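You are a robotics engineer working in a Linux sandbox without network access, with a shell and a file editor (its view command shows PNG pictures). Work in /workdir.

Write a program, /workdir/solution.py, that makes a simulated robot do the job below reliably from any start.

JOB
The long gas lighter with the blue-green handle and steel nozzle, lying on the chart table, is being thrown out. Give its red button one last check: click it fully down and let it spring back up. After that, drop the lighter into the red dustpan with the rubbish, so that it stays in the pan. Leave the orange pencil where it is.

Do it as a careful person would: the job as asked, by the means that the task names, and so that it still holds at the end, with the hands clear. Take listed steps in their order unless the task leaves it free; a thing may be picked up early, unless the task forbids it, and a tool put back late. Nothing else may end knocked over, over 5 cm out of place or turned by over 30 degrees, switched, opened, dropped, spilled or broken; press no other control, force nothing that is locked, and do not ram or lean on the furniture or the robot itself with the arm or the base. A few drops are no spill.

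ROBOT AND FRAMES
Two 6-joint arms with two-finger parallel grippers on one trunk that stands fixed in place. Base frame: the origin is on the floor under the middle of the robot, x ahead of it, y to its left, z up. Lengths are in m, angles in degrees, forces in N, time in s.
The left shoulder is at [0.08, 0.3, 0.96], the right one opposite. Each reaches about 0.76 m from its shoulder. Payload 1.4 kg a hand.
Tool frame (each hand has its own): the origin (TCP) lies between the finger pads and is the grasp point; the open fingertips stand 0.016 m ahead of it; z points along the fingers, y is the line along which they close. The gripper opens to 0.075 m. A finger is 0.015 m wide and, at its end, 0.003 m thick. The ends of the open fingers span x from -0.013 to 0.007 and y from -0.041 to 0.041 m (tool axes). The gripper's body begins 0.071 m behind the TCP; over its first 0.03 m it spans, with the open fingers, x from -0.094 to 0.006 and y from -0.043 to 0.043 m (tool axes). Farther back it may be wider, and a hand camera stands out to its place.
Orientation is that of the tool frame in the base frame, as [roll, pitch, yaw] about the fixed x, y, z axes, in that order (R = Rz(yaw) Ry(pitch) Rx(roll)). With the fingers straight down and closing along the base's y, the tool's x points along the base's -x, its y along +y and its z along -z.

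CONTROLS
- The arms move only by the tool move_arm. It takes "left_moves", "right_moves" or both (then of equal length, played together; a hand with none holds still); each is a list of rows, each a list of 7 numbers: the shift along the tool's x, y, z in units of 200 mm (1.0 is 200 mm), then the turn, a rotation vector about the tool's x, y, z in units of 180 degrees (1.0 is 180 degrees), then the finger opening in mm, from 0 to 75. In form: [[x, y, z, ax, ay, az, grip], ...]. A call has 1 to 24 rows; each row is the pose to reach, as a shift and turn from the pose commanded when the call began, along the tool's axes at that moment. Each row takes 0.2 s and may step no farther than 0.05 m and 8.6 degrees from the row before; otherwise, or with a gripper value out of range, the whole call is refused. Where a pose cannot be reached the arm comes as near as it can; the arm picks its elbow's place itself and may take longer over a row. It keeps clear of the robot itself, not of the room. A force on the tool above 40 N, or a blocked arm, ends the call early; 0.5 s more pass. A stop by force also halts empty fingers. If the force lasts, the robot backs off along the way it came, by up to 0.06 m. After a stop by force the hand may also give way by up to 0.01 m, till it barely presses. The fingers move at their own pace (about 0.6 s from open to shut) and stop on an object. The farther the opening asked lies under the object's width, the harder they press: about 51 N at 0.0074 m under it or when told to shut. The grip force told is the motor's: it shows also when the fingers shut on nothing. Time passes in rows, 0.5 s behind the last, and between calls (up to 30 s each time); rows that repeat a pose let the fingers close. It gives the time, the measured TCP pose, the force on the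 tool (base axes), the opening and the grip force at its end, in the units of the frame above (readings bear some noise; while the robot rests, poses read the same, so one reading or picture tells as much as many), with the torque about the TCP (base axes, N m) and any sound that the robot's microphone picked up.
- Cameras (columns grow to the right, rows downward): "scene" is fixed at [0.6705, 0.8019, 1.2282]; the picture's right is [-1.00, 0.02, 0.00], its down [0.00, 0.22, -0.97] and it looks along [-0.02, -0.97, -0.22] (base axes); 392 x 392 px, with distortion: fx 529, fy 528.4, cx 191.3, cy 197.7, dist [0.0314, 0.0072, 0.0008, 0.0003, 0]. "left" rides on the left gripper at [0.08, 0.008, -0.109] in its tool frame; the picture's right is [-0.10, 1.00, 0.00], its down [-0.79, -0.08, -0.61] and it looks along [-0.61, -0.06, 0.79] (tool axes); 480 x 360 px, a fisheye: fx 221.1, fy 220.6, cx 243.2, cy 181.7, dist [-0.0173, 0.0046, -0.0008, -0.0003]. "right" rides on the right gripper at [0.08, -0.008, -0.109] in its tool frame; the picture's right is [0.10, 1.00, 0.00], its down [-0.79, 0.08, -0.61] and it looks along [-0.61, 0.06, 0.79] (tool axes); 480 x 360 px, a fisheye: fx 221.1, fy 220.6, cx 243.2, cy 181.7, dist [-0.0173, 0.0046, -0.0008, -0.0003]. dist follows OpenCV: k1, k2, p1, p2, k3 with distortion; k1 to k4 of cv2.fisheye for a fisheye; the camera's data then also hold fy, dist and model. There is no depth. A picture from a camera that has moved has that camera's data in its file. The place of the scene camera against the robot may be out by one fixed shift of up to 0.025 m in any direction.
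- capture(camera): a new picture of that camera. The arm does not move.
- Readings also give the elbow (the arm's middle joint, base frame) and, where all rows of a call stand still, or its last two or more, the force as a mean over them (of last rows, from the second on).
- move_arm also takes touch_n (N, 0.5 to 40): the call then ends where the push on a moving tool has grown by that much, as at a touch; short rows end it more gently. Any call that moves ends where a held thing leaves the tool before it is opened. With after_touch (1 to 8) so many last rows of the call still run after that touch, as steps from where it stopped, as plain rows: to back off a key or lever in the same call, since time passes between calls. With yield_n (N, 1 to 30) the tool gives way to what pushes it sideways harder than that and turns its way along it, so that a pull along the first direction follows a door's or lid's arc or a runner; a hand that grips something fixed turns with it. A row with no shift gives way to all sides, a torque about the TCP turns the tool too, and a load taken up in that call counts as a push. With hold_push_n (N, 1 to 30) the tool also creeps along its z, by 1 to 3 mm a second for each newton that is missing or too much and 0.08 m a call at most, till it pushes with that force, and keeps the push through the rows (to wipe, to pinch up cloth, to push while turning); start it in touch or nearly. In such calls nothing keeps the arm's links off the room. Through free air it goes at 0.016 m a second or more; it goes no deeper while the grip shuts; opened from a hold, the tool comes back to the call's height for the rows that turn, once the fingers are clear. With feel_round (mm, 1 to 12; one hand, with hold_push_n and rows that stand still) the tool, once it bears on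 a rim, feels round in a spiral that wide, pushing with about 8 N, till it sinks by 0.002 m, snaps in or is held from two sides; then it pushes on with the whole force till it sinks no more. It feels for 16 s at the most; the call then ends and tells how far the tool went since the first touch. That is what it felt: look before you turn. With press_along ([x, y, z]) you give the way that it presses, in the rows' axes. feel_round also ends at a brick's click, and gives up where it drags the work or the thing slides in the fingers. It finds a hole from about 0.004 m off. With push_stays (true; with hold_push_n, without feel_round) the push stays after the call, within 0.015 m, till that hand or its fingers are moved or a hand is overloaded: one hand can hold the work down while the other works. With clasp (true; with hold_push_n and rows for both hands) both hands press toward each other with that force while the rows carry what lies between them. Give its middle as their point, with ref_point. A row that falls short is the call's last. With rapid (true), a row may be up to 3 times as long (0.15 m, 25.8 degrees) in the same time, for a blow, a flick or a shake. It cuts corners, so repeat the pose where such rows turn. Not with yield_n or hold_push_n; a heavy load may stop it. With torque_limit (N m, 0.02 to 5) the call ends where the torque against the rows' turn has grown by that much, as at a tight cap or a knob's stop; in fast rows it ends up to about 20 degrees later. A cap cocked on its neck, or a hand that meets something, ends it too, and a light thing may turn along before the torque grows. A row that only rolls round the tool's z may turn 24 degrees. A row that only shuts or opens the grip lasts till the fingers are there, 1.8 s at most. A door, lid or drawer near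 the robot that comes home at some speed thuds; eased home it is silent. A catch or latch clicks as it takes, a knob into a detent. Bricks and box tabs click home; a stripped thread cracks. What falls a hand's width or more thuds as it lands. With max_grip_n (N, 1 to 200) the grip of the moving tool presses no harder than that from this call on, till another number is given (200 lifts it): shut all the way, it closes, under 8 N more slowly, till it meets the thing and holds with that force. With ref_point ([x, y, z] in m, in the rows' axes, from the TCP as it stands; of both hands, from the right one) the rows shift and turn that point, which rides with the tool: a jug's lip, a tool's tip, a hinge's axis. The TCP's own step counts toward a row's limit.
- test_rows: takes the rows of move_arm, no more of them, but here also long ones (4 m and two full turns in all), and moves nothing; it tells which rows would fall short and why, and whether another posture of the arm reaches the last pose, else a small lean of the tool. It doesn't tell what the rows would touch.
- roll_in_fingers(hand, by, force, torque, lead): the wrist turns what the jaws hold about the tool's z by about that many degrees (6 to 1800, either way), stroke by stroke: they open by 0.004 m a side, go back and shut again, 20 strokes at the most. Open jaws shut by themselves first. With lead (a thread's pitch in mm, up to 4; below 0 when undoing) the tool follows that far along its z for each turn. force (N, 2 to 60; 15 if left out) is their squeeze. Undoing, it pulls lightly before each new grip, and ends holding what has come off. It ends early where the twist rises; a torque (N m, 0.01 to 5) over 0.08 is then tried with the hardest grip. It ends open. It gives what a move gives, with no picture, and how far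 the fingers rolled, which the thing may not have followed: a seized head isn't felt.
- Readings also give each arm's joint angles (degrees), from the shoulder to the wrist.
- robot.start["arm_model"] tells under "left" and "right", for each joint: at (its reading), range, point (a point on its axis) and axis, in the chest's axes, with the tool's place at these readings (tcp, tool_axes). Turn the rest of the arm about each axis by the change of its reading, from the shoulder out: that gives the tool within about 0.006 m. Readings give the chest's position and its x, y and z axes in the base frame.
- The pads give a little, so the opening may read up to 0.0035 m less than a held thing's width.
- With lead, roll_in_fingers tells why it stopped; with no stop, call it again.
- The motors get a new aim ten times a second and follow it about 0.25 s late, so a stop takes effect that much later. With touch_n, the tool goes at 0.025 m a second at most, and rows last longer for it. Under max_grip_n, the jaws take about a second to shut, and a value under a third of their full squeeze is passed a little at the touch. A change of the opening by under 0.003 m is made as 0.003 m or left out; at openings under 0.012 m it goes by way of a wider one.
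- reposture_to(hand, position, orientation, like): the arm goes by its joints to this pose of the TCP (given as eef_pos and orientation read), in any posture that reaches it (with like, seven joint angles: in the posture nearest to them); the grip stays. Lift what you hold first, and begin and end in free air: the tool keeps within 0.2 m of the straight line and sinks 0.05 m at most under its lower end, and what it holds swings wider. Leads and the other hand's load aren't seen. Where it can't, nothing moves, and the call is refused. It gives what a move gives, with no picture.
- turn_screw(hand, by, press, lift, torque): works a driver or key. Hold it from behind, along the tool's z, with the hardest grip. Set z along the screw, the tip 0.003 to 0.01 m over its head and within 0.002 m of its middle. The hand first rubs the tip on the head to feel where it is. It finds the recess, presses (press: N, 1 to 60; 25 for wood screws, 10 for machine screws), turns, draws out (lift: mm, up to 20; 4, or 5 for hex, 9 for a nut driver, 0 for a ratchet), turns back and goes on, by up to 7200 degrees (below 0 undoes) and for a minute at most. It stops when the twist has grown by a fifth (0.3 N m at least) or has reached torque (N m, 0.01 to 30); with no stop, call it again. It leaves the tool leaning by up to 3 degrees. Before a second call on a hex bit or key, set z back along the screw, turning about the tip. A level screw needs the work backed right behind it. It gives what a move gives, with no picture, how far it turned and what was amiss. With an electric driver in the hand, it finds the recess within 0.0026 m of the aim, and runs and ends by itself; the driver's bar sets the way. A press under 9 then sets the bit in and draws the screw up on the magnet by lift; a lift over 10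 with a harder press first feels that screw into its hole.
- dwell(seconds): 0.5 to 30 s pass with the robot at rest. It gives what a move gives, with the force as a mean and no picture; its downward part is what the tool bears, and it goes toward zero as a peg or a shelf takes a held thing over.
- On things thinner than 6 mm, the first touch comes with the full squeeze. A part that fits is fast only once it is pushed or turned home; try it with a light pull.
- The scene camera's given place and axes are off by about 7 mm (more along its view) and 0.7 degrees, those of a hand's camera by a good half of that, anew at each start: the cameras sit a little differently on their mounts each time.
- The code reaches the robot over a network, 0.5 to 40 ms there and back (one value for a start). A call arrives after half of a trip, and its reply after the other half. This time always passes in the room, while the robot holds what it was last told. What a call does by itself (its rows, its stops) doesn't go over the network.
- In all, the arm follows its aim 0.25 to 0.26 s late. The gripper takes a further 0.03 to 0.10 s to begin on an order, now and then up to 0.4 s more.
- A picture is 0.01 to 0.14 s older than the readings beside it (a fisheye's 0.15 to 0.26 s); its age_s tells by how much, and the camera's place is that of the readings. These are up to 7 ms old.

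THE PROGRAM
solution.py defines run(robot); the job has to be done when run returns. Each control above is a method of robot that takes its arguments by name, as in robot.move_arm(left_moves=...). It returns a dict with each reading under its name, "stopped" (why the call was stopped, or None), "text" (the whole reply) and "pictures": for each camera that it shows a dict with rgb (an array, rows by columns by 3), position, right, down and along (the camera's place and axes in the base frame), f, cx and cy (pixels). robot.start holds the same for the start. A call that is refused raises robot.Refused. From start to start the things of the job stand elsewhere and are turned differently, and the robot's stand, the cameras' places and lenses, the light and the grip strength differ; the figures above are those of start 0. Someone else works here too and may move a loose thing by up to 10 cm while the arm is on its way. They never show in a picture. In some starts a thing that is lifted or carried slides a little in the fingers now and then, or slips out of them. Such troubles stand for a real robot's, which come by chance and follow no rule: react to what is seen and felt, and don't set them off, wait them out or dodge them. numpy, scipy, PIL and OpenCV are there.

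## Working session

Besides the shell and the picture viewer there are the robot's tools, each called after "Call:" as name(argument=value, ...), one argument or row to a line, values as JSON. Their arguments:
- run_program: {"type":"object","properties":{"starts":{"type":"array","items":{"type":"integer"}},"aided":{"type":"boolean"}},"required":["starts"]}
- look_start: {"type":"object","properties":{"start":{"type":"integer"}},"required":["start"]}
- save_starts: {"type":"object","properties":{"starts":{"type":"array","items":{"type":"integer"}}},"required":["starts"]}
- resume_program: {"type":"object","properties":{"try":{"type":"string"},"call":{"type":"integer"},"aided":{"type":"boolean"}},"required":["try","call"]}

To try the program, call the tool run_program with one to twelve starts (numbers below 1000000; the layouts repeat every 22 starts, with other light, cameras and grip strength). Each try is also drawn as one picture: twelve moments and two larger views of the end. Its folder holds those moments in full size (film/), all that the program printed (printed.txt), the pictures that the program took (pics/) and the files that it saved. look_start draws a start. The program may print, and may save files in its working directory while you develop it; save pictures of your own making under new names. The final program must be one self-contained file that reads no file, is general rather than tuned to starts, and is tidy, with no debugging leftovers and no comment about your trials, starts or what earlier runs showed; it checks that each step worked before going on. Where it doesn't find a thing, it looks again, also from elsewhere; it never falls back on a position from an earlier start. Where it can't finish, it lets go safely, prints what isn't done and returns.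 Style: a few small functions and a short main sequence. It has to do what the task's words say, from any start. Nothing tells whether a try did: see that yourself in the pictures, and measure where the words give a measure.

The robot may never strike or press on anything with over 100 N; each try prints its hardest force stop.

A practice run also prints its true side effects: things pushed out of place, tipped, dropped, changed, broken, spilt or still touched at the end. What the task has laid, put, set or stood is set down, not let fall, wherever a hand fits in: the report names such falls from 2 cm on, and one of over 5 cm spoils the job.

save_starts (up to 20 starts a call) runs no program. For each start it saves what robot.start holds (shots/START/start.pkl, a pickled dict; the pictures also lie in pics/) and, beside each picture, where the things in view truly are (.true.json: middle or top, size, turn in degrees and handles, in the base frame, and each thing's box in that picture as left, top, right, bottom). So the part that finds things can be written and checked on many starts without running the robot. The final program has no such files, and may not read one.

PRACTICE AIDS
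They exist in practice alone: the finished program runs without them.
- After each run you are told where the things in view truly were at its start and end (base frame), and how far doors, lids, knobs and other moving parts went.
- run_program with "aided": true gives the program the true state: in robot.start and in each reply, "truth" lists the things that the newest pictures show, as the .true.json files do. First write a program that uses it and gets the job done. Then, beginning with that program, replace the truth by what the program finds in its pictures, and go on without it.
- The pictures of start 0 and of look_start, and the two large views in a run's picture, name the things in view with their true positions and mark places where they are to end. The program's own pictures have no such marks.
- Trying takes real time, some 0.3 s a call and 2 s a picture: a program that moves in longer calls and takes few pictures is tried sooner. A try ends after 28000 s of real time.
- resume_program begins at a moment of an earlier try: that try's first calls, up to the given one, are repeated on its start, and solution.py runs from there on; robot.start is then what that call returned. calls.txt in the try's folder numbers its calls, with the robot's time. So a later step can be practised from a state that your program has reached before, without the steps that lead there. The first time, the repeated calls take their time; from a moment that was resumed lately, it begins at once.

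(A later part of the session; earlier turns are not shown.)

View /tmp/s500.png

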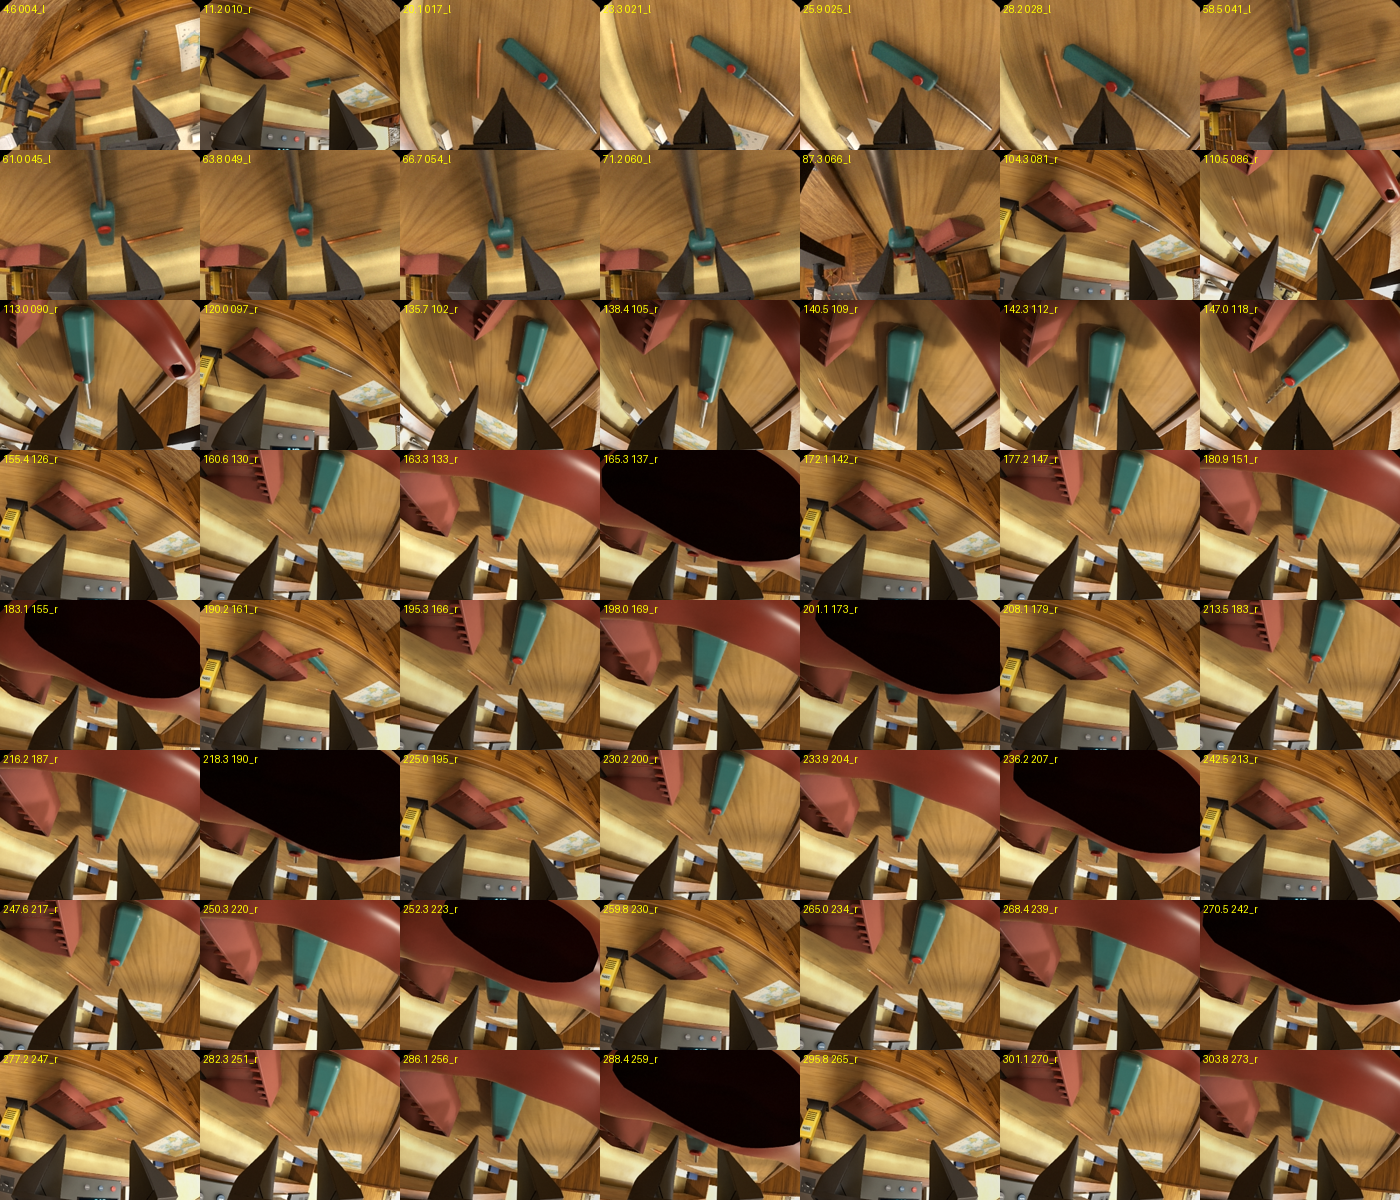

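View /tmp/s502.png

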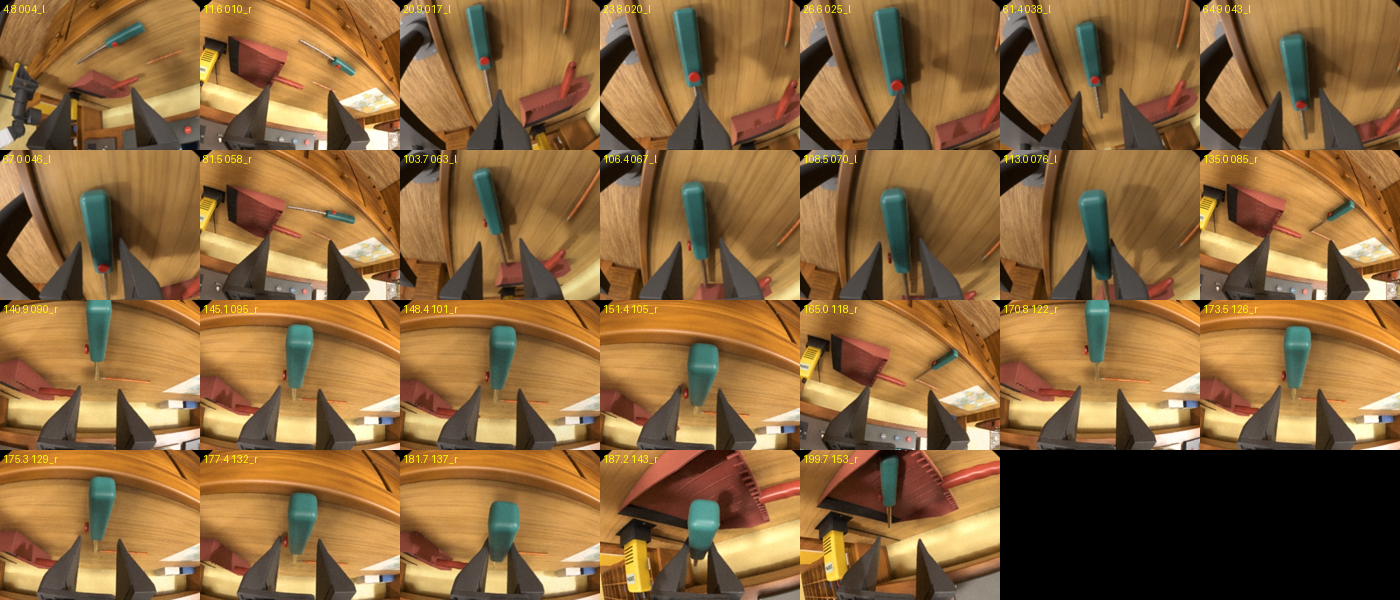

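```bash
cd /workdir; sed -n 330,800p solution.py
```

```text
    """The best coarse poses of a thing on the table: one for each large patch of its colour within reach."""
    mask = (view.masks[thing.colour] * view.clear > 0.5).astype(np.uint8)
    count, labels, stats, _ = cv2.connectedComponentsWithStats(mask)
    shifts = np.linspace(-thing.span, thing.span, 9)
    grid = lattice(shifts, shifts, range(0, 360, 10))
    found = []
    for label in 1 + np.argsort(-stats[1:, cv2.CC_STAT_AREA])[:8]:
        spot = np.median(view.on_level(np.argwhere(labels == label)[:, ::-1], TABLE + 0.015), 0)
        if stats[label, cv2.CC_STAT_AREA] < 30 or spot[0] < 0.05 or np.hypot(*spot[:2]) > 1.15:
            continue
        grounds = frame([*spot[:2], TABLE] + grid * [1, 1, 0], grid * [0, 0, 1])
        for rest in thing.rests:
            score = 0
            for points, colour, weight in thing.probes:
                strength, clear = view.colour(colour, carry(grounds @ rest, points))
                score = score + weight * (clear * (1.3 * strength - 0.3 if weight > 0 else strength)).mean(-1)
            turned = np.cos(np.radians(grid[:, 2] - grid[score.argmax(), 2])) < 0
            found += [(score[k], grounds[k] @ rest, rest) for k in (score.argmax(), (score * turned).argmax())]
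    return sorted(found, key=lambda guess: -guess[0])


def prominence(view, thing, pose):
    """How well the part that sticks out differs in colour from both its sides; this tells the thing's ends apart."""
    line, aside = carry(pose, thing.probes[0][0]), thing.span / 2 * np.cross(UP, pose[:3, 0])
    on, *sides = (sample(view.rgb, view.pixels(line + shift * aside)) for shift in (0, -1, 1))
    contrast = np.linalg.norm(sides - on, axis=-1) / (np.linalg.norm(sides, axis=-1) + 20)
    return np.mean(ramp(contrast.min(0), 0.04, 0.16) * sample(view.clear, view.pixels(line)))


def find(view, thing, pan=None, expected=None):
    """The thing as it lies on the table in this picture, or None. An expected pose is tried along with the guesses."""
    starts, sightings = guesses(view, thing)[:4], []
    if expected is not None:
        starts.append((1, expected, inv(levelled(expected, frame())) @ expected))
    for score, pose, rest in starts:
        if score > thing.least_score:
            sighting = Sighting(view, thing, pose, lying(view, rest, pan))
            sighting.level = levelled(sighting.pose, rest)
            misfit = np.linalg.norm(lying(view, rest, pan)(sighting.pose))
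            sighting.merit = sighting.match * sighting.seen + 0.3 * score + 0.15 * sighting.detail - 0.02 * misfit
            if sighting.match > 0.6 and sighting.seen > 0.45:
                sightings.append(sighting)
    return max(sightings, key=lambda s: s.merit + 0.2 * prominence(view, thing, s.pose), default=None)


def find_both(view, expected=None):
    pan = find(view, PAN)
    return find(view, LIGHTER, pan if pan and pan.merit > 1 else None, expected), pan


def near(view, thing, pose, shift, turn):
    """The thing's outline fitted from a pose that may be off by about that shift and turn."""
    def doubt(other):
        change = inv(pose) @ other
        return np.r_[place(change) / shift, rotvec(change) / turn]
    return Sighting(view, thing, pose, doubt)


def follow_lighter(view, pose):
    """The pose of the lying lighter, seen again from closer by."""
    sighting = near(view, LIGHTER, pose, 0.008, 3)
    if sighting.match < 0.6 or sighting.seen < 0.2:
        raise Trouble("the lighter has moved")
    return sighting.pose


def follow_held(view, pose):
    """The pose of the held lighter, which may have slid and swung between the pads."""
    slides = frame(np.outer([0, 0.012, 0.006, 0.006, 0.01, 0.01], UP), np.outer([0, 0, -15, 15, -28, 28], [0, 1, 0]))
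    sightings = [near(view, LIGHTER, start, 0.008, 5) for start in view.tool @ slides @ inv(view.tool) @ pose]
    best = max(sightings, key=lambda s: s.match + s.detail / 4 - 0.007 * np.linalg.norm(rotvec(inv(pose) @ s.pose)))
    return best.pose if best.match > 0.45 and best.seen > 0.2 else pose


def follow_pan(view, pose):
    """The pose of the pan, seen past the held lighter; it is sought all round its last place."""
    starts = pose @ frame(np.vstack([disc(0, 1), disc(0.045, 6), disc(0.09, 12)]))
    sightings = [s for s in (near(view, PAN, start, 0.02, 4) for start in starts) if s.match > 0.6 and s.seen > 0.2]
    if not sightings:
        raise Trouble("the pan is not where it was")
    best = max(sightings, key=lambda s: (s.match - 0.5) * s.seen)
    return best.pose


def fingertips(views, expected_pixels):
    """Pixels of the two open fingertips: the top of what is colourless in all the pictures."""
    chroma = np.max([np.ptp(view.rgb, axis=-1) for view in views], 0)
    tips = []
    for expected in expected_pixels:
        left, top = np.round(expected - [22, 22]).astype(int)
        window = cv2.resize(cv2.GaussianBlur(chroma[top:top + 60, left:left + 45], (0, 0), 0.6), None, fx=4, fy=4)
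        level = np.percentile(window, [8, 60]) @ [0.55, 0.45]
        _, labels, stats, _ = cv2.connectedComponentsWithStats((window < level).astype(np.uint8))
        finger = np.argwhere(labels == 1 + stats[1:, cv2.CC_STAT_AREA].argmax())
        apex = finger[finger[:, 0] <= finger[:, 0].min() + 8]
        tips.append([left + (apex[:, 1].mean() - 1.5) / 4, top + (apex[:, 0].min() - 2) / 4])
    return np.array(tips)


def mark_table(view, things):
    """Add masks of the bare table top, known by its tint round the things on it, of clutter and of the redder rim."""
    ring = np.vstack([place(thing) + disc(radius, 40) for thing in things for radius in (0.04, 0.08, 0.16)])
    tints, clear = view.colour("tint", ring)
    wooden = tints[(clear > 0.5) & (np.abs(tints[:, 0] - tints[:, 1] - 0.32) < 0.1) & (tints[:, 0] < 0.86)]
    green, blue = np.moveaxis(view.masks["tint"] - np.median(wooden if len(wooden) else tints, 0), -1, 0)
    bare = ramp(np.abs(green), 0.065, 0.035) * ramp(np.abs(blue), 0.11, 0.07)
    view.masks.update(bare=bare, clutter=cv2.dilate(1 - bare, np.ones((9, 9))),
                      rim=ramp(green, -0.02, -0.06) * ramp(blue, -0.02, -0.08))


def find_edge(view, things):
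    """The visible length and the pose of the table's front edge, its x pointing across the table."""
    heading, distance = lattice(range(-70, 71, 2), np.arange(0.25, 0.66, 0.005)).T
    edges = about("z", heading) @ frame(np.outer(distance, [1, 0, 0]) + TABLE * UP)
    places = carry(inv(edges), [place(thing) for thing in things])
    edges = edges @ frame(places.mean(1) * [0, 1, 0])
    strip = lattice([0], np.linspace(-0.5, 0.5, 41), [0])[:, None] + lattice((0.006, 0.016, 0.03), [0], [0])
    top = view.share("bare", carry(edges[:, None], strip))
    rim = view.share("rim", carry(edges[:, None], strip * [-1, 1, 1]))
    lengths = (top * rim).mean(-1) * (np.abs(places[..., 0] - 0.22) < 0.23).all(1)
    return lengths.max(), edges[lengths.argmax()]


def find_radio(view, edge):
    """The likeness and the place of the best match for a yellow upright on a dark foot."""
    spots = carry(edge, lattice(np.arange(0.1, 0.4, 0.01), np.arange(-0.7, 0.7, 0.01), [0]))
    faces = spots[:, None] - 0.03 * unit((spots[:, None] - place(view.pose)) * [1, 1, 0])
    body, foot = (faces + np.outer(heights, UP) for heights in ((0.05, 0.07, 0.09, 0.11, 0.13), (0.005, 0.02)))
    likeness = view.share("yellow", body) * (1 + view.share("dark", foot) - view.share("yellow", foot))
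    return likeness.max(), spots[likeness.argmax()]


# ---------------------------------------------------------------- kinematics

class Chain:
    """One arm in closed form. Joints: swivel, lift, elbow, wrist pitch, wrist yaw and roll, in degrees."""

    LOW = np.array([-110, -60, 15, -72, -87, -118])
    HIGH = np.array([110, 110, 158, 101, 87, 118])

    def __init__(self, model, chest):
        points = np.array(model["point"]) + chest
        self.base = np.array([*points[0][:2], points[1][2]])
        self.offset = np.linalg.norm(points[1] - self.base)
        axis = unit(np.array(model["axis"][6]))
        wrist = points[6] + axis * dot(points[5] - points[6], axis)
        self.links = np.linalg.norm(np.diff([points[1], points[3], points[4], wrist], axis=0), axis=1)
        self.wrist = np.array(model["tool_axes"]) @ (wrist - chest - model["tcp"])

    def joints(self, pose):
        """The joints for tool poses; the elbow reads 0 where the pose is out of reach."""
        upper, fore, last = self.links
        wrist = carry(pose, [self.wrist])[..., 0, :] - self.base
        out = unit(wrist * [1, 1, 0])
        left = np.cross(UP, out)
        x, y, z = (pose[..., :3, k] for k in range(3))
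        link = unit(z - left * dot(z, left)[..., None])
        hinge = np.cross(link, left)
        reach = wrist - last * link - self.offset * out
        r, h = dot(reach, out), reach[..., 2]
        elbow = np.arccos(np.clip((r * r + h * h - upper ** 2 - fore ** 2) / (2 * upper * fore), -1, 1))
        lift = np.arctan2(r, h) - np.arctan2(fore * np.sin(elbow), upper + fore * np.cos(elbow))
        pitch = (np.arctan2(dot(link, out), link[..., 2]) - lift - elbow + np.pi) % (2 * np.pi) - np.pi
        return np.degrees(np.stack([np.radians(bearing(out)), lift, elbow, pitch, np.arcsin(dot(z, left)),
                                    np.arctan2(dot(y, hinge), -dot(x, hinge))], -1))

    def pose(self, joints):
        swivel, lift, elbow, pitch, yaw, roll = np.moveaxis(joints, -1, 0)
        pose = frame(self.base) @ about("z", swivel) @ frame([self.offset, 0, 0])
        for angle, length in zip((lift, elbow, pitch), self.links):
            pose = pose @ about("y", angle) @ frame(length * UP)
        return pose @ about("x", -yaw) @ about("z", roll) @ frame(-self.wrist)

    def slack(self, pose):
        """Degrees left to the nearest joint limit; a nearly straight elbow counts as one."""
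        joints = self.joints(pose)
        return np.minimum(joints - self.LOW, self.HIGH - joints).min(-1)

    def nearest(self, pose):
        """The joints for a pose; if it is out of reach, those that keep its place and come closest in turn."""
        joints = self.joints(pose)
        if self.slack(pose) > 0:
            return joints

        def miss(angles):
            error = inv(pose) @ self.pose(angles)
            return np.r_[1000 * place(error), rotvec(error)]

        return least_squares(miss, np.clip(joints, self.LOW + 1, self.HIGH - 1), bounds=(self.LOW, self.HIGH)).x

    def lifted(self, pose, height):
        """The pose raised straight up, leaning as a turn of the shoulder would make it, so that it stays in reach."""
        away = unit((carry(pose, [self.wrist])[..., 0, :] - self.base) * [1, 1, 0])
        angle = np.degrees(height / dot(place(pose) - self.base, away))
        return frame(place(pose) + height * UP, np.cross(away, UP) * angle[..., None]) @ frame(-place(pose)) @ pose

    def path(self, first, last, step=0.035):
        """Poses with the joints turning evenly from the first angles to the last, in steps that fit a row."""
        for count in itertools.count(int(np.abs(last - first).max() / 8) + 1):
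            poses = self.pose(np.linspace(first, last, count + 1))
            steps = inv(poses[:-1]) @ poses[1:]
            if all(np.linalg.norm(place(s)) < step and np.linalg.norm(rotvec(s)) < 8 for s in steps):
                return poses

    def sinking(self, joints):
        """How far the fingertips sink for each joint's turn, in metres a radian."""
        heights = carry(self.pose(joints + 0.01 * np.eye(7, 6)), [FINGERTIP])[:, 0, 2]
        return (heights[6] - heights[:6]) / np.radians(0.01)


# ---------------------------------------------------------------- planning

FINGERS_DOWN = about("y", 180)
HOVER = 0.08
JAWS_APART, JAWS_OPEN = 0.046, 0.075
HANDLE_PLACES, NOZZLE_PLACES = (-0.03, 0.005, 0.035), (0.1, 0.145)
INSTRUMENT_DEPTH, INSTRUMENT_HEIGHT = 0.345, 0.19
RADIO_RADIUS, RADIO_HEIGHT = 0.06, 0.29
LEEWAY = 0.02  # how much of the space kept round them may be used where there is no other way
RELAY_COST = 5


def filled(corners, spacing):
    """Points on all lines between the corners, thinned to the given spacing."""
    shares = np.linspace(0, 1, 9)[:, None, None, None]
    points = np.vstack([corners, (corners[:, None] * shares + corners[None] * (1 - shares)).reshape(-1, 3)])
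    return points[np.unique(np.round(points / spacing), axis=0, return_index=True)[1]]


@functools.cache
def hand_points(opening):
    """Points that stand for the gripper, its camera and the wrist in clearance checks."""
    parts = hand_parts(opening)
    camera = lattice([0.074, 0.1], [-0.018, 0.018], [-0.105, -0.133])
    stalk = lattice(np.linspace(0, 0.07, 5), [0], [-0.115])
    tips = np.vstack([blade[blade[:, 2] > 0] for blade in parts[:2]])
    return np.vstack([tips, camera, stalk] + [filled(blade, 0.012) for blade in parts[:2]]
                     + [filled(part, 0.03) for part in parts[2:]])


def wrist_motor(chain, pose):
    """Points on the motor that stands out from the wrist."""
    wrist = carry(pose, [chain.wrist])
    left = np.cross(UP, unit((wrist - chain.base) * [1, 1, 0]))
    out = unit(np.cross(pose[..., None, :3, 2], left))
    ring = lattice([0.1], [-0.033, 0.033], [-0.033, 0.033])
    return wrist + out * ring[:, :1] + left * ring[:, 1:2] + np.cross(out, left) * ring[:, 2:]


LIGHTER_POINTS = np.vstack([lattice(np.linspace(-0.058, 0.058, 9), [-0.012, 0.012], [-0.01, 0.01]),
                            lattice(np.linspace(0.07, NOZZLE_END, 12), [0], [0])])


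class World:
    """Where things are, as last seen, and a picture of the whole table. The radio's place counts from the pan's."""

    def __init__(self):
        self.lighter = self.pan = self.edge = self.radio = self.overview = None
        self.landed, self.relays = False, 0

    def middle(self):
        """The place to look at: between the things, or straight ahead while neither has been seen."""
        known = [place(pose) for pose in (self.lighter, self.pan) if pose is not None]
        return np.mean(known or [[0.7, 0, TABLE]], 0)

    def depth(self, points):
        """How far points lie behind the table's front edge."""
        return (points - place(self.edge)) @ self.edge[:3, 0]

    def pan_heights(self, points, margin):
        """The pan's height under each point, all its parts being wider by the margin."""
        x, y = np.moveaxis(((points - place(self.pan)) @ self.pan[:3, :3])[..., :2], -1, 0)
        y = np.abs(y)
        footprint = (x > PAN_BACK - margin) & (x < PAN_LIP + margin) & (y < PAN_SIDE + margin)
        hollow = (x > PAN_BACK + 0.012 + margin) & (y < PAN_SIDE - 0.003 - margin)
        grip = (x > PAN_GRIP - margin) & (x < PAN_BACK + 0.012 + margin) & (y < 0.013 + margin)
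        floor = np.where(x > PAN_STEP - margin, STEP_HEIGHT, 0.002)
        wall = np.interp(x - margin, [PAN_KNEE, PAN_LIP], [PAN_HEIGHT, 0])
        return np.where(grip, PAN_TOP, footprint * np.where(hollow, floor, np.maximum(wall, floor)))

    def intrusion(self, points):
        """How far a set of points reaches into the space kept round the instruments and the radio."""
        height = points[..., 2] - TABLE
        depths = np.full(height.shape, -1.0)
        if self.edge is not None:
            depths = np.minimum(self.depth(points) - INSTRUMENT_DEPTH, height - INSTRUMENT_HEIGHT)
        if self.radio is not None and self.pan is not None:
            distance = np.linalg.norm((points - place(self.pan) - self.radio)[..., :2], axis=-1)
            depths = np.maximum(depths, np.minimum(RADIO_RADIUS - distance, RADIO_HEIGHT - height))
        return depths.max(-1)

    def closeness(self, points, margin):
        return (np.maximum(self.intrusion(points) + margin, 0) / 0.028) ** 2

    def gap(self, points, margin, leeway=0):
        """The least height of a set of points over the things under them; below 0 also where they intrude."""
        gaps = points[..., 2] - TABLE - (0 if self.pan is None else self.pan_heights(points, margin))
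        return np.where(self.intrusion(points) > leeway - margin, -0.05, gaps.min(-1))


def body(chain, poses, opening):
    return np.concatenate([carry(poses, hand_points(opening)), wrist_motor(chain, poses)], -2)


def strain(chain, poses):
    """A cost for coming near the joints' limits; infinite beyond them."""
    slack = chain.slack(poses)
    return np.where(slack > 3, 2 * ramp(slack, 15, 3) ** 2, np.inf)


def crowding(world, chain, poses, opening):
    """A cost for coming near other things, at the poses and on the way down to them; infinite for a hit."""
    points, hovering = (body(chain, some, opening) for some in (poses, chain.lifted(poses, HOVER)))
    bulk = points[..., np.r_[hand_points(opening)[:, 2] < -0.02, [True] * 4], :]
    cost = sum(price * (world.gap(points, margin) < 0) for margin, price in ((0.008, 3), (0.016, 1), (0.028, 0.5)))
    cost = cost + 8 * ramp(world.gap(bulk, 0.004), 0.025, 0.005) ** 2 + 2 * world.closeness(hovering, 0.03)
    hit = (world.gap(points, 0.002, LEEWAY) < 0) | (world.gap(hovering, 0.004, LEEWAY) < 0)
    return np.where(hit, np.inf, cost + 10 * (world.intrusion(hovering) > -0.004))


def cheapest(costs, extra, count=1):
    """Indices and totals of the best candidates, working out the dear extra cost only as far as needed."""
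    order = np.argsort(costs)[:min(np.isfinite(costs).sum(), 3000)]
    totals = np.full(len(order), np.inf)
    for first in range(0, len(order), 150):
        batch = order[first:first + 150]
        if costs[batch[0]] > np.sort(totals)[:count][-1]:
            break
        totals[first:first + 150] = costs[batch] + extra(batch)
    best = [k for k in np.argsort(totals)[:count] if np.isfinite(totals[k])]
    return order[best], totals[best]


def ground_frame(lighter):
    """The lighter's frame turned about its length so that z is as near as can be to straight up."""
    pose = lighter.copy()
    pose[:3, 1] = unit(np.cross(UP, pose[:3, 0]))
    pose[:3, 2] = np.cross(pose[:3, 0], pose[:3, 1])
    return pose


def plan_press(world, chain):
    """The cost and the tool's pose, in the lighter's frame, for the shut fingertips on the button."""
    yaw, pitch, roll = lattice(range(0, 360, 15), range(-36, 37, 6), range(-60, 61, 6)).T
    poses = about("z", yaw) @ about("x", roll) @ about("y", pitch) @ FINGERS_DOWN
    down = -poses[:, 2, :3]
    contact = FINGERTIP + np.clip(5 * down, -1, 1) * [0.004, 0.002, 0]
    poses[:, :3, 3] = BUTTON - (poses[:, :3, :3] @ contact[..., None])[..., 0]
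    tools = world.lighter @ poses
    costs = ((pitch / 20) ** 2 + (roll / 20) ** 2 + strain(chain, tools)
             + 0.8 * np.sin(np.radians(yaw)) ** 2 + 0.8 * np.sin(np.radians(yaw / 2)) ** 2)

    def extra(batch):
        x, y, z = np.moveaxis(carry(poses[batch], hand_points(0)[hand_points(0)[:, 2] < -0.02]), -1, 0)
        on_lighter = (np.abs(y) < 0.025) & (x > -0.07) & (z < np.where(x > 0.07, 0.02, 0.03))
        return crowding(world, chain, tools[batch], 0) + np.where(on_lighter.any(-1), np.inf, 0)

    best, total = cheapest(costs, extra)
    return (total[0], poses[best[0]]) if len(best) else (np.inf, None)


def grasps(x):
    """Tool poses at a place along the lighter, in its ground frame, and their costs: a row of rolls for each hold."""
    on_nozzle = x > HANDLE[0]
    pitches, rolls = ((-36, -27, -18), (-7, 0, 7)) if on_nozzle else (range(-36, 37, 9), range(-35, 36, 7))
    flip, pitch, roll = lattice((0, 180), pitches, rolls).T
    poses = about("x", roll) @ about("z", flip) @ about("y", pitch) @ FINGERS_DOWN
    poses[:, :3, 3] = [x, 0, 0] - poses[:, :3, 2] * [0.007, FINGERTIP[2], 0]
    tips = carry(poses, lattice([-0.005, 0.007], [-0.026, 0.026], [FINGERTIP[2]]))
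    depth = 0.008 + 0.0038 * np.maximum(ramp(np.abs(roll), 0, 21), on_nozzle)
    imbalance = 80 * x if on_nozzle else ((x - 0.005) / 0.028) ** 2
    costs = imbalance + (pitch / 28) ** 2 + (roll / 14) ** 2 + (roll / 13) ** 4
    return raised(poses, -depth - tips[..., 2].min(-1)).reshape(-1, len(rolls), 4, 4), costs.reshape(-1, len(rolls))


def plan_grasps(world, chain, places):
    """The cost and the best tool pose of each hold that the arm can take on the lighter as it lies."""
    between_jaws = lattice([-0.005, 0.007], np.linspace(-0.5, 0.5, 9) * JAWS_APART, [FINGERTIP[2]])
    for poses, costs in map(grasps, places):
        tools = ground_frame(world.lighter) @ poses
        costs += np.where(world.gap(carry(tools, between_jaws), 0.004) < 0, np.inf, strain(chain, tools))
        in_reach = np.isfinite(costs)
        costs[in_reach] += crowding(world, chain, tools[in_reach], JAWS_APART)
        yield from ((row.min(), rolls[row.argmin()]) for row, rolls in zip(costs, poses) if np.isfinite(row.min()))


def gripped(grasp):
    """The tool in the lighter's frame once the pads lie flat on the handle, with z on the side of the wrist."""
    lighter = inv(grasp)
    x = unit(lighter[:3, 0] * [1, 0, 1])
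    z = np.cross(x, [0, 1, 0]) * -np.sign(x[0])
    lighter[:3] = np.transpose([x, np.cross(z, x), z, place(lighter) * [1, 0, 1]])
    return inv(lighter)


def misplacement(poses):
    """How badly the lighter lies at these poses in the pan's frame: near or over its walls, or out over the lip."""
    butt, neck, tip, middle = np.moveaxis(carry(poses, lattice([-0.052, 0.052, NOZZLE_END, 0.068], [0], [0])), -2, 0)
    cost = (np.hypot(middle[..., 0], middle[..., 1]) / 0.05) ** 2
    for point, radius in ((butt, 0.016), (neck, 0.016), (tip, 0.005)):
        room = np.minimum(PAN_SIDE - 0.003 - np.abs(point[..., 1]), point[..., 0] - PAN_BACK - 0.012) - radius
        front = (PAN_LIP if point is tip else PAN_STEP - radius) - point[..., 0]
        wanted = np.interp(point[..., 0], [PAN_KNEE, PAN_LIP], [0.024, 0.018] if point is tip else [0.018, 0.01])
        cost = cost + (np.minimum(room - wanted, 0) / 0.009) ** 2 + (np.minimum(front - 0.005, 0) / 0.018) ** 2
    return cost


@functools.cache
def pan_spots():
    """Good poses for the lighter in the pan's frame, a few for each direction, and their costs."""
    spots = []
    for yaw in range(0, 360, 6):
        poses = frame(lattice(np.arange(-0.06, 0.07, 0.01), np.arange(-0.08, 0.09, 0.01), [0.014]), [0, 0, yaw])
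        poses = poses @ frame([-0.068, 0, 0])
        costs = misplacement(poses)
        spots += [(poses[k], costs[k]) for k in np.argsort(costs)[[0, 1, 2, 4, 6, 9, 13, 18, 24]] if costs[k] < 20]
    return np.array([pose for pose, _ in spots]), np.array([cost for _, cost in spots])


def falling(height):
    return (height / 0.02) ** 2 + (height / 0.032) ** 4


def dipping(chain, hold, start, tools):
    """A cost for the nozzle swinging down on the way from one pose of the tool to each of the others."""
    ways = chain.pose(np.linspace(chain.joints(start), chain.joints(tools), 5))
    heights = carry(ways @ inv(hold), [[NOZZLE_END, 0, 0]])[..., 0, 2]
    return (np.maximum(heights[[0, -1]].min(0) - heights.min(0) - 0.04, 0) / 0.04) ** 2


def plan_release(world, chain, hold, start=None, spots=None):
    """The cost and the tool's pose for letting go, in the pan or at other spots, with a hold from `gripped`."""
    poses, spot_costs = spots or (world.pan @ pan_spots()[0], pan_spots()[1])
    pitch, roll = lattice(range(-30, 31, 10), range(-80, 81, 10)).T
    leans = about("y", pitch) @ about("x", roll)
    leans[:, 0, 3] = np.where(pitch > 0, NOZZLE_END, -0.1) * (1 - leans[:, 0, 0])  # it will fall about its lower end
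    clear = np.concatenate([carry(leans, LIGHTER_POINTS), carry(leans @ hold, hand_points(JAWS_APART))], 1)
    rise = np.maximum(-0.010 - clear[..., 2].min(-1), 0)
    lighters = (poses[:, None] @ raised(leans, rise)).reshape(-1, 4, 4)
    rise = np.tile(rise, len(poses))
    tools = lighters @ hold
    costs = (spot_costs[:, None] + (pitch / 25) ** 2 + (roll / 45) ** 2).ravel()
    costs += falling(rise) + strain(chain, tools)
    extra_rise = np.zeros(len(costs))

    def extra(batch):
        bulk = body(chain, tools[batch], JAWS_APART)
        low = np.minimum(world.gap(bulk, 0.012) - 0.003, world.gap(carry(lighters[batch], LIGHTER_POINTS), 0.003))
        extra_rise[batch] = more = np.maximum(-low, 0)
        final = raised(tools[batch], more)
        arriving = carry(chain.lifted(final, HOVER + 0.02) @ inv(hold), LIGHTER_POINTS)
        return (falling(rise[batch] + more) - falling(rise[batch]) + crowding(world, chain, final, JAWS_APART)
                + world.closeness(arriving, 0.03) + 8 * ramp(world.intrusion(arriving), 0, 0.02)
                + (0 if start is None else dipping(chain, hold, start, final))
                + np.where(chain.slack(final) > 3, 0, np.inf))

    best, total = cheapest(costs, extra)
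    return (total[0], raised(tools[best[0]], extra_rise[best[0]])) if len(best) else (np.inf, None)


def table_spots(world, arms):
    """Free poses for the lighter on the table, and the cost of bringing it to the pan from each."""
    grid = lattice(np.arange(0.06, 0.2, 0.025), np.arange(-0.3, 0.31, 0.025), range(0, 360, 15))
    spots = world.edge @ frame(grid * [1, 1, 0] + 0.014 * UP, grid * [0, 0, 1])
    points = carry(spots, LIGHTER_POINTS)
    spots = spots[(world.gap(points, 0.022) > 0.003) & (world.depth(points).min(-1) > 0.04)]
    onward = np.full(len(spots), np.inf)
    holds = [(poses[costs < 10], costs[costs < 10]) for x in HANDLE_PLACES for poses, costs in zip(*grasps(x))]
    for arm, (poses, costs) in itertools.product(arms, holds):
        letting_go, _ = plan_release(world, arm.chain, gripped(poses[costs.argmin()]))
        totals = costs + strain(arm.chain, spots[:, None] @ poses) + letting_go
```

```bash
cd /workdir; sed -n 800,1283p solution.py
```

```text
        totals = costs + strain(arm.chain, spots[:, None] @ poses) + letting_go
        better = np.flatnonzero(totals.min(-1) < onward)
        hands = body(arm.chain, spots[better] @ poses[totals[better].argmin(-1)], JAWS_APART)
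        onward[better] = np.minimum(onward[better], totals[better].min(-1) + 6 * (world.gap(hands, 0.03) < 0))
    footprint = lattice(np.linspace(-0.07, 0.2, 16), [-0.025, 0, 0.025], [-0.014])
    onward = np.minimum(onward, 0.1 * onward + 11)  # rather than take a poor way on, it can be set down once more
    costs = (RELAY_COST + world.relays ** 2 + onward + 20 * world.overview.share("clutter", carry(spots, footprint))
             + 3 * (world.gap(carry(spots, LIGHTER_POINTS), 0.035) < 0.003))
    best = np.argsort(costs)[:900]
    return spots[best], costs[best]


def plan_carry(world, arms, lighter, options):
    """Of options (cost, arm, grasp), the best arm, grasp and pose for letting go: in the pan, or on the way there."""
    best = np.inf, None, None, None
    for relay in (False, True) if options else ():
        spots = table_spots(world, arms) if relay else None
        for cost, arm, grasp in sorted(options, key=lambda option: option[0]):
            if cost + relay * RELAY_COST < best[0]:
                more, release = plan_release(world, arm.chain, gripped(grasp), lighter @ grasp, spots)
                best = min(best, (cost + more, arm, grasp, release), key=lambda plan: plan[0])
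        if best[0] < 2 * RELAY_COST:
            break
    if best[1] is None:
        raise Trouble("no hand can bring the lighter to the pan")
    return best[1:]


# ---------------------------------------------------------------- the arms

class Arm:
    """One arm. `aim` is its joints as commanded, `joints` as read, `held` the tool in the held lighter's frame."""

    PLAY = np.array([0.18, 0.75, 0.33, 0.2, 0.27, 0.23])
    STIFFNESS = np.array([75, 73, 77, 15, 10, 10])
    OPEN_TIPS = np.array([[0.0065, -0.0394, 0.016], [0.0065, 0.0394, 0.016]])

    def __init__(self, robot, name):
        self.robot, self.name, self.clicked = robot, name, False
        self.chain = Chain(robot.start["arm_model"][name], np.array(robot.start["chest position"]))
        self.read(robot.start)
        self.opening, self.aim, self.held = JAWS_OPEN, self.joints, None
        self.parking = self.lookout(self.chain.base * [1, 2, 1] + [0.8, 0, 0], reach=0.26)
        self.mount = inv(self.pose) @ View(robot.start["pictures"][name]).pose

    def read(self, reply):
        turn = Rotation.from_euler("xyz", reply[f"{self.name}_orientation"], degrees=True)
        self.pose = frame(reply[f"{self.name}_eef_pos"], np.degrees(turn.as_rotvec()))
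        self.joints = self.chain.joints(self.pose)
        self.force = np.array(reply[f"{self.name}_wrist_force"])
        self.width = reply[f"{self.name}_gripper_width"]
        self.stopped = reply.get("stopped")
        self.clicked |= "click" in str(reply.get("heard"))

    def play(self, poses):
        """Shift the command as from the first of these poses to the others, till the arm is stopped."""
        for first in range(0, len(poses) - 1, 24):
            steps = inv(poses[first]) @ poses[first + 1:first + 25]
            rows = [np.r_[place(step) / 0.2, rotvec(step) / 180, 1000 * self.opening].tolist() for step in steps]
            self.read(self.robot.move_arm(**{f"{self.name}_moves": rows}))
            if self.stopped:
                self.aim = self.joints
                return

    def command(self, joints, step=0.035):
        poses, self.aim = self.chain.path(self.aim, joints, step), joints
        self.play(poses)

    def move(self, goal, step=0.035):
        """Go to a pose, aiming beyond it by the play that friction leaves in each joint."""
        joints = self.chain.nearest(goal)
        way, error = np.sign(joints - self.joints), np.abs(joints - self.joints)
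        advance = np.maximum(way * (joints - self.aim) + self.PLAY, 0.7 * error)
        stay = np.clip(self.aim, joints - 2 * self.PLAY, joints + 2 * self.PLAY)
        self.command(np.where(error > 0.1, self.aim + way * advance, stay), step)
        if self.stopped:
            raise Trouble(f"the {self.name} arm was stopped ({self.stopped})")

    def check_aim(self):
        """In free air the readings lie close to the command; if they do not, the robot has changed the command."""
        if np.abs(self.aim - self.joints).max() > 5:
            self.aim = self.joints

    def settle(self, goal, within=0.002):
        """Go gently to a pose and correct what is left. False if something holds the hand up."""
        for _ in range(3):
            self.move(goal, 0.015)
            error = place(self.pose - goal)
            if error[2] > 0.014 or np.linalg.norm(error * [1, 1, 0.6]) < within:
                break
        return error[2] <= 0.009

    def rise(self, height):
        self.move(self.chain.lifted(self.pose, height), 0.015)

    def fingers(self, opening):
        if opening != self.opening:
            self.opening = opening
            self.play(np.array([np.eye(4)] * 3))

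    def holding(self):
        return self.opening == 0 and 0.005 < self.width < 0.036

    def look(self):
        self.read(self.robot.dwell(seconds=0.5))
        return self.view(self.robot.capture(camera=self.name)["pictures"][self.name])

    def view(self, picture):
        view = View(picture)
        view.pose, view.tool = self.pose @ self.mount, self.pose
        for part in hand_parts(self.width):
            view.hide(carry(self.pose, part))
        return view

    def calibrate(self, views):
        """Shift the camera's mount so that the open fingertips lie where the pictures show them."""
        view, tips = views[0], carry(views[0].tool, self.OPEN_TIPS)

        def miss(millimetres, seen):
            return (view.pixels(tips - view.pose[:3, :3] @ millimetres / 1000) - seen).ravel()

        for some in [views] + [[one] for one in views]:
            fit = least_squares(miss, np.zeros(3), args=(fingertips(some, view.pixels(tips)),))
            if np.abs(fit.fun).max() < 1.4 and np.linalg.norm(fit.x) < 22:
                self.mount = self.mount @ frame(fit.x / 1000)
                return

    def lookout(self, target, turn=0, reach=0.35):
        """A high pose near the body from which the camera sees the table round a target, or to one side of it."""
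        swivel = frame(self.chain.base, [0, 0, np.clip(bearing(target - self.chain.base), -45, 45)])
        pose = swivel @ frame([reach, 0, 0.16], [0, -32, 0]) @ FINGERS_DOWN
        wrist = frame(carry(pose, [self.chain.wrist])[0])
        return wrist @ about("z", turn) @ inv(wrist) @ pose

    def outline(self, poses):
        """Points of the hand and of what it holds, at these poses of the tool."""
        points = body(self.chain, poses, self.opening)
        return np.concatenate([points, carry(poses @ inv(self.held), LIGHTER_POINTS)], -2) if self.holding() else points


# ---------------------------------------------------------------- getting about

LOOKED_UP_ANEW = ("lighter", "pan", "edge", "overview", "landed")


def routes(arm, goal):
    """Ways to a pose as lists of joint angles: level ones at several heights, an arched one, and ones with a detour."""
    chain, lowest = arm.chain, TABLE + PAN_TOP + (0.04 if arm.holding() else 0.016)

    def above(level, poses):
        return [chain.nearest(chain.lifted(pose, max(level - arm.outline(pose)[:, 2].min(), 0))) for pose in poses]

    levels = [above(lowest + more, (arm.pose, goal)) for more in (0, 0.025, 0.055, 0.09)]
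    yield from levels
    yield above(lowest, chain.pose(np.linspace(*levels[0], 7)))
    for first, last in levels:
        if arm.holding():
            detours = [np.r_[first[:5], last[5]], np.r_[last[:5], first[5]]]
        else:
            detours = [chain.nearest(arm.lookout(place(pose))) for pose in (arm.pose, goal)]
        detours += [(first + last) / 2 + swivel * np.eye(6)[0] for swivel in (-8, 8)]
        yield from ([first, detour, last] for detour in detours)


def risk(arm, world, stops):
    """A cost for each step of a way that is near anything, as low as the pan's top, or too high for a load to fall."""
    points = arm.outline(np.vstack([arm.chain.path(first, last) for first, last in zip(stops, stops[1:])]))
    height = points[..., 2].min(-1) - TABLE
    return np.sum(world.closeness(points, 0.055) + 10 * ramp(height - PAN_TOP, 0.01, -0.02)
                  + arm.holding() * ramp(height, 0.125, 0.225))


def travel(arm, world, goal):
    """Go to a pose by the first way that is free of risk, or else by the safest."""
    tried = []
    for stops in routes(arm, goal):
        tried.append((risk(arm, world, stops) + len(tried) / 8, stops))
        if tried[-1][0] <= len(tried) / 8:
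            break
    _, stops = min(tried, key=lambda route: route[0])
    for stop in [arm.chain.pose(joints) for joints in stops] + [goal]:
        arm.check_aim()
        if not alike(arm.pose, stop, 0.006, 2):
            arm.move(stop)


def make_room(arm, arms, world):
    """Park the other arm, unless it holds the lighter."""
    for other in arms:
        if other is not arm and not other.holding() and not alike(other.pose, other.parking, 0.04, 10):
            travel(other, world, other.parking)


def overviews(arms, world):
    """Pictures of the table from one place after another. A hand that holds the lighter stays where it is."""
    for turn in (0, 35, -35):
        for arm in sorted(arms, key=lambda arm: np.linalg.norm(arm.chain.base - world.middle())):
            if not arm.holding():
                make_room(arm, arms, world)
                travel(arm, world, arm.lookout(world.middle(), turn))
                arm.fingers(JAWS_OPEN)
                yield arm.look()
    make_room(None, arms, world)
    yield View(arms[0].robot.capture(camera="scene")["pictures"]["scene"])


def findings(view, world):
    """What a picture shows, as names with merits and values; a merit over 1 is beyond doubt."""
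    lighter, pan = find_both(view)
    together = 0.3 * bool(lighter and pan and min(lighter.merit, pan.merit) > 1)
    sightings = {name: sighting for name, sighting in (("lighter", lighter), ("pan", pan)) if sighting}
    for name, sighting in sightings.items():
        yield name, sighting.merit + together, sighting.level
    if lighter and pan:
        yield "landed", 0.15 + min(lighter.merit, pan.merit), in_pan(pan.pose, lighter.pose)
    if sightings and view.fisheye:
        things = [sighting.level for sighting in sightings.values()]
        mark_table(view, things)
        length, edge = find_edge(view, things)
        likeness, radio = find_radio(view, edge)
        if length > 0.08:
            yield "edge", min(length / 0.2, 1.5) + (pan.merit + together if pan and length > 0.3 else 0), edge
        if length > 0.08 and likeness > 1.2 and pan:
            yield "radio", 0.32 * likeness / np.hypot(*(radio - place(view.pose))[:2]), radio - place(pan.level)
        if lighter:
            view.hide_lighter(lighter.pose)
            yield "overview", lighter.merit + together, view


def survey(arms, world, needs, views=()):
    """Look from more and more places till the things needed have been seen well."""
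    merits = dict.fromkeys(needs, 0)
    for batch in itertools.chain([views], ([view] for view in overviews(arms, world))):
        for name, merit, value in itertools.chain(*(findings(view, world) for view in batch)):
            if merit > merits.get(name, np.inf):
                merits[name] = merit
                setattr(world, name, value)
        if min(merits.values()) > 1:
            break
    for name in ("lighter", "pan", "edge", "overview"):
        if merits.get(name) == 0:
            raise Trouble(f"the {name} is nowhere to be seen")


def get_ready(arms, world):
    """Raise the hands, set their cameras right and take in the table."""
    scene = View(arms[0].robot.start["pictures"]["scene"])
    world.lighter, world.pan = (sighting and sighting.level for sighting in find_both(scene))
    views = []
    for arm in arms:
        first = arm.view(arm.robot.start["pictures"][arm.name])
        arm.move(raised(arm.pose, 0.06))
        arm.move(arm.lookout(world.middle()))
        views.append(arm.look())
        arm.calibrate([views[-1], first])
        views[-1].pose = arm.pose @ arm.mount
        arm.move(arm.parking)
    survey(arms, world, ("lighter", "pan", "edge", "radio", "overview"), views)


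def line_up(arms, world, planner):
    """Bring a hand over the lighter, planning anew till it lies where the plan has it."""
    for _ in range(4):
        arm, offset, opening = planner(arms, world)
        planned = world.lighter
        make_room(arm, arms, world)
        arm.fingers(opening)
        travel(arm, world, arm.chain.lifted(planned @ offset, HOVER))
        lighter, pan = find_both(arm.look(), planned)
        if not lighter:
            break
        world.lighter, shift = lighter.level, place(lighter.level - planned)
        if pan and pan.merit > 0.9:
            world.pan = pan.level
        elif np.linalg.norm(shift) < 0.045:
            world.pan = frame(shift * [1, 1, 0]) @ world.pan  # so small a shift is the camera's, and holds for both
        if alike(planned, world.lighter, 0.02, 7):
            return arm, offset, lighter.pose
    raise Trouble("the lighter is not where it was")


def descend(arm, lighter, offset, heights):
    """Come down towards a pose in the lighter's frame, getting right above it at each height."""
    for height in heights:
        for _ in range(3):
            if not arm.settle(arm.chain.lifted(lighter @ offset, height)):
                raise Trouble("something is in the hand's way")
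            lighter = follow_lighter(arm.look(), lighter)
            if np.hypot(*place(arm.pose - lighter @ offset)[:2]) < 0.0028:
                break
    return lighter


# ---------------------------------------------------------------- the click

FIRST_PRESS, FIRM_PRESS, HARDEST_PRESS = 18, 22, 32


def upright(lighter):
    return lighter[2, 2] > 0.8


def choose_press(arms, world):
    """The shut fingertips on the button or, if the lighter lies on its side, the open fingers round it."""
    if upright(world.lighter):
        plans = [(*plan_press(world, arm.chain), arm, 0) for arm in arms]
    else:
        plans = [(cost, inv(world.lighter) @ ground_frame(world.lighter) @ grasp, arm, JAWS_APART)
                 for arm in arms for cost, grasp in plan_grasps(world, arm.chain, BUTTON[:1])]
    cost, offset, arm, opening = min(plans, key=lambda plan: plan[0], default=[None] * 4)
    if offset is None:
        raise Trouble("the button is out of reach")
    return arm, offset, opening


def bear_down(arm):
    """Press straight down, by bending each joint as such a force would, till well past the click or off the button."""
    rest, bend = arm.aim, np.degrees(arm.chain.sinking(arm.joints) / arm.STIFFNESS)
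    newtons, enough, lowest = 0, HARDEST_PRESS, arm.pose[2, 3] - 0.025
    while newtons < 1.5 * HARDEST_PRESS and arm.force[2] < enough and arm.pose[2, 3] > lowest and not arm.stopped:
        newtons += np.clip(enough + 1 - arm.force[2], 2, 7) if newtons else FIRST_PRESS
        arm.command(rest + newtons * bend, 0.008)
        if arm.clicked:
            enough = np.clip(arm.force[2] + 5, FIRM_PRESS, enough)


def press(arm, goal):
    arm.move(raised(goal, -0.003), 0.005)
    rest = arm.aim
    bear_down(arm)
    arm.command(rest, 0.01)


def pinch(arm, goal):
    arm.settle(goal)
    arm.fingers(0)
    arm.fingers(JAWS_APART)


def click(arms, world):
    """Push the button fully down, which its click bears out, and take the hand off it."""
    arm, offset, lighter = line_up(arms, world, choose_press)
    lighter = descend(arm, lighter, offset, (0.035, 0.016))
    arm.clicked = False
    (press if upright(world.lighter) else pinch)(arm, lighter @ offset)
    arm.rise(0.02)
    arm.rise(HOVER - 0.02)
    if not arm.clicked:
        raise Trouble("the button did not click")


# ---------------------------------------------------------------- the disposal

def choose_grasp(arms, world):
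    """The grasp that is best together with the way of letting go that it leads to; never one on the button."""
    places = (HANDLE_PLACES if upright(world.lighter) else HANDLE_PLACES[:2]) + NOZZLE_PLACES
    options = [(cost, arm, grasp) for arm in arms for cost, grasp in plan_grasps(world, arm.chain, places)]
    arm, grasp, _ = plan_carry(world, arms, ground_frame(world.lighter), options)
    return arm, inv(world.lighter) @ ground_frame(world.lighter) @ grasp, JAWS_APART


def look_past_load(arm):
    """Measure how the lighter sits in the fingers, and give the picture with the lighter masked out."""
    view = arm.look()
    if not arm.holding():
        raise Trouble("the lighter is not in the fingers")
    arm.held = inv(follow_held(view, arm.pose @ inv(arm.held))) @ arm.pose
    view.hide_lighter(arm.pose @ inv(arm.held))
    return view


def pick_up(arms, world):
    arm, offset, lighter = line_up(arms, world, choose_grasp)
    lighter = descend(arm, lighter, offset, (0.035, 0.012))
    arm.settle(lighter @ offset)
    arm.held = inv(lighter) @ ground_frame(lighter) @ gripped(inv(ground_frame(lighter)) @ arm.pose)
    arm.fingers(0)
    if not arm.holding() or (offset[0, 3] > HANDLE[0] and arm.width > NOZZLE_WIDTH + 0.002):
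        arm.fingers(JAWS_APART)
        raise Trouble("the fingers have not shut on the lighter alone")
    arm.rise(0.04)
    look_past_load(arm)
    return arm


def line_up_release(arm, arms, world):
    """Carry the lighter over its place and give the tool's goal, planning anew if it slid or the pan is elsewhere."""
    for _ in range(4):
        hold, planned = gripped(arm.held), world.pan
        goal = plan_carry(world, arms, arm.pose @ inv(hold), [(0, arm, hold)])[2]
        travel(arm, world, arm.chain.lifted(goal, HOVER))
        view = look_past_load(arm)
        if in_pan(planned, goal @ inv(hold)):
            pan = follow_pan(view, planned)
            world.pan, goal = levelled(pan, frame()), pan @ inv(planned) @ goal
        allowed = 0.045 if arm.chain.slack(goal) > 0 else 0.02
        if alike(hold, gripped(arm.held), 0.008, 8) and alike(planned, world.pan, allowed, 8):
            return goal
    raise Trouble("the lighter does not keep still over the pan")


def lower(arm, goal):
    """Come down on a pose. False if the hand is held up on the way."""
    arm.move(arm.chain.lifted(goal, HOVER))
    return arm.settle(arm.chain.lifted(goal, 0.025), 0.005) and arm.settle(goal, 0.005)


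def release(arm, goal, pan):
    """Lower the lighter and let go of it. If an end catches on the pan's rim, draw it towards the lip first."""
    lighter = goal @ inv(arm.held)
    if not lower(arm, goal) and in_pan(pan, lighter):
        lengthwise = unit(lighter[:3, 0] * [1, 1, 0])
        lower(arm, frame(0.015 * np.sign(lengthwise @ pan[:3, 0]) * lengthwise) @ goal)
    if place(arm.pose - goal)[2] > 0.034:
        raise Trouble("something is in the lighter's way")
    arm.fingers(JAWS_APART)
    arm.move(arm.chain.lifted(arm.pose @ frame([0, 0, -0.03]), 0.02), 0.01)
    arm.rise(HOVER - 0.02)


def seen_in_pan(arm, world):
    lighter = find(arm.look(), LIGHTER)
    return bool(lighter) and lighter.merit > 1 and in_pan(world.pan, lighter.level)


def throw_out(arms, world):
    """Move the lighter till it is seen lying in the pan; it may be set down on the way for a better grasp."""
    for _ in range(5):
        if world.landed:
            return make_room(None, arms, world)
        arm = next(filter(Arm.holding, arms), None) or pick_up(arms, world)
        goal = line_up_release(arm, arms, world)
        release(arm, goal, world.pan)
        world.landed = in_pan(world.pan, goal @ inv(arm.held)) and seen_in_pan(arm, world)
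        if not world.landed:
            world.relays += 1
            survey(arms, world, LOOKED_UP_ANEW)
    raise Trouble("the lighter does not come to lie in the pan")


# ---------------------------------------------------------------- the job

def back_off(arms):
    for arm in arms:
        if arm.opening == 0 and not arm.holding():
            arm.fingers(JAWS_APART)
        height = arm.pose[2, 3] - TABLE
        if height < HOVER:
            arm.rise(HOVER + 0.02 - height)


def attempt(step, arms, world, tries):
    """Do a step; after any trouble, back off, take a new look at the table and begin the step again."""
    for count in range(1, tries + 1):
        try:
            if count > 1:
                back_off(arms)
                survey(arms, world, ["pan"] if any(map(Arm.holding, arms)) else LOOKED_UP_ANEW)
            return step(arms, world)
        except Trouble:
            if count == tries:
                raise


def let_go(arms, world):
    """Set down what is held on whatever lies under it, and take the hands away."""
    for arm in filter(Arm.holding, arms):
        arm.command(arm.chain.nearest(raised(arm.pose, -max(world.gap(arm.outline(arm.pose), 0.005), 0))), 0.01)
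        arm.fingers(JAWS_APART)
    with contextlib.suppress(Trouble):
        back_off(arms)


def run(robot):
    arms, world = [Arm(robot, name) for name in ("left", "right")], World()
    to_do = ["click the lighter's button", "drop the lighter into the dustpan"]
    try:
        get_ready(arms, world)
        attempt(click, arms, world, 5)
        to_do.pop(0)
        attempt(throw_out, arms, world, 12)
    except (Trouble, robot.Refused) as trouble:
        print(f"Not done: {'; '.join(to_do)}. Reason: {trouble}.")
        let_go(arms, world)
```

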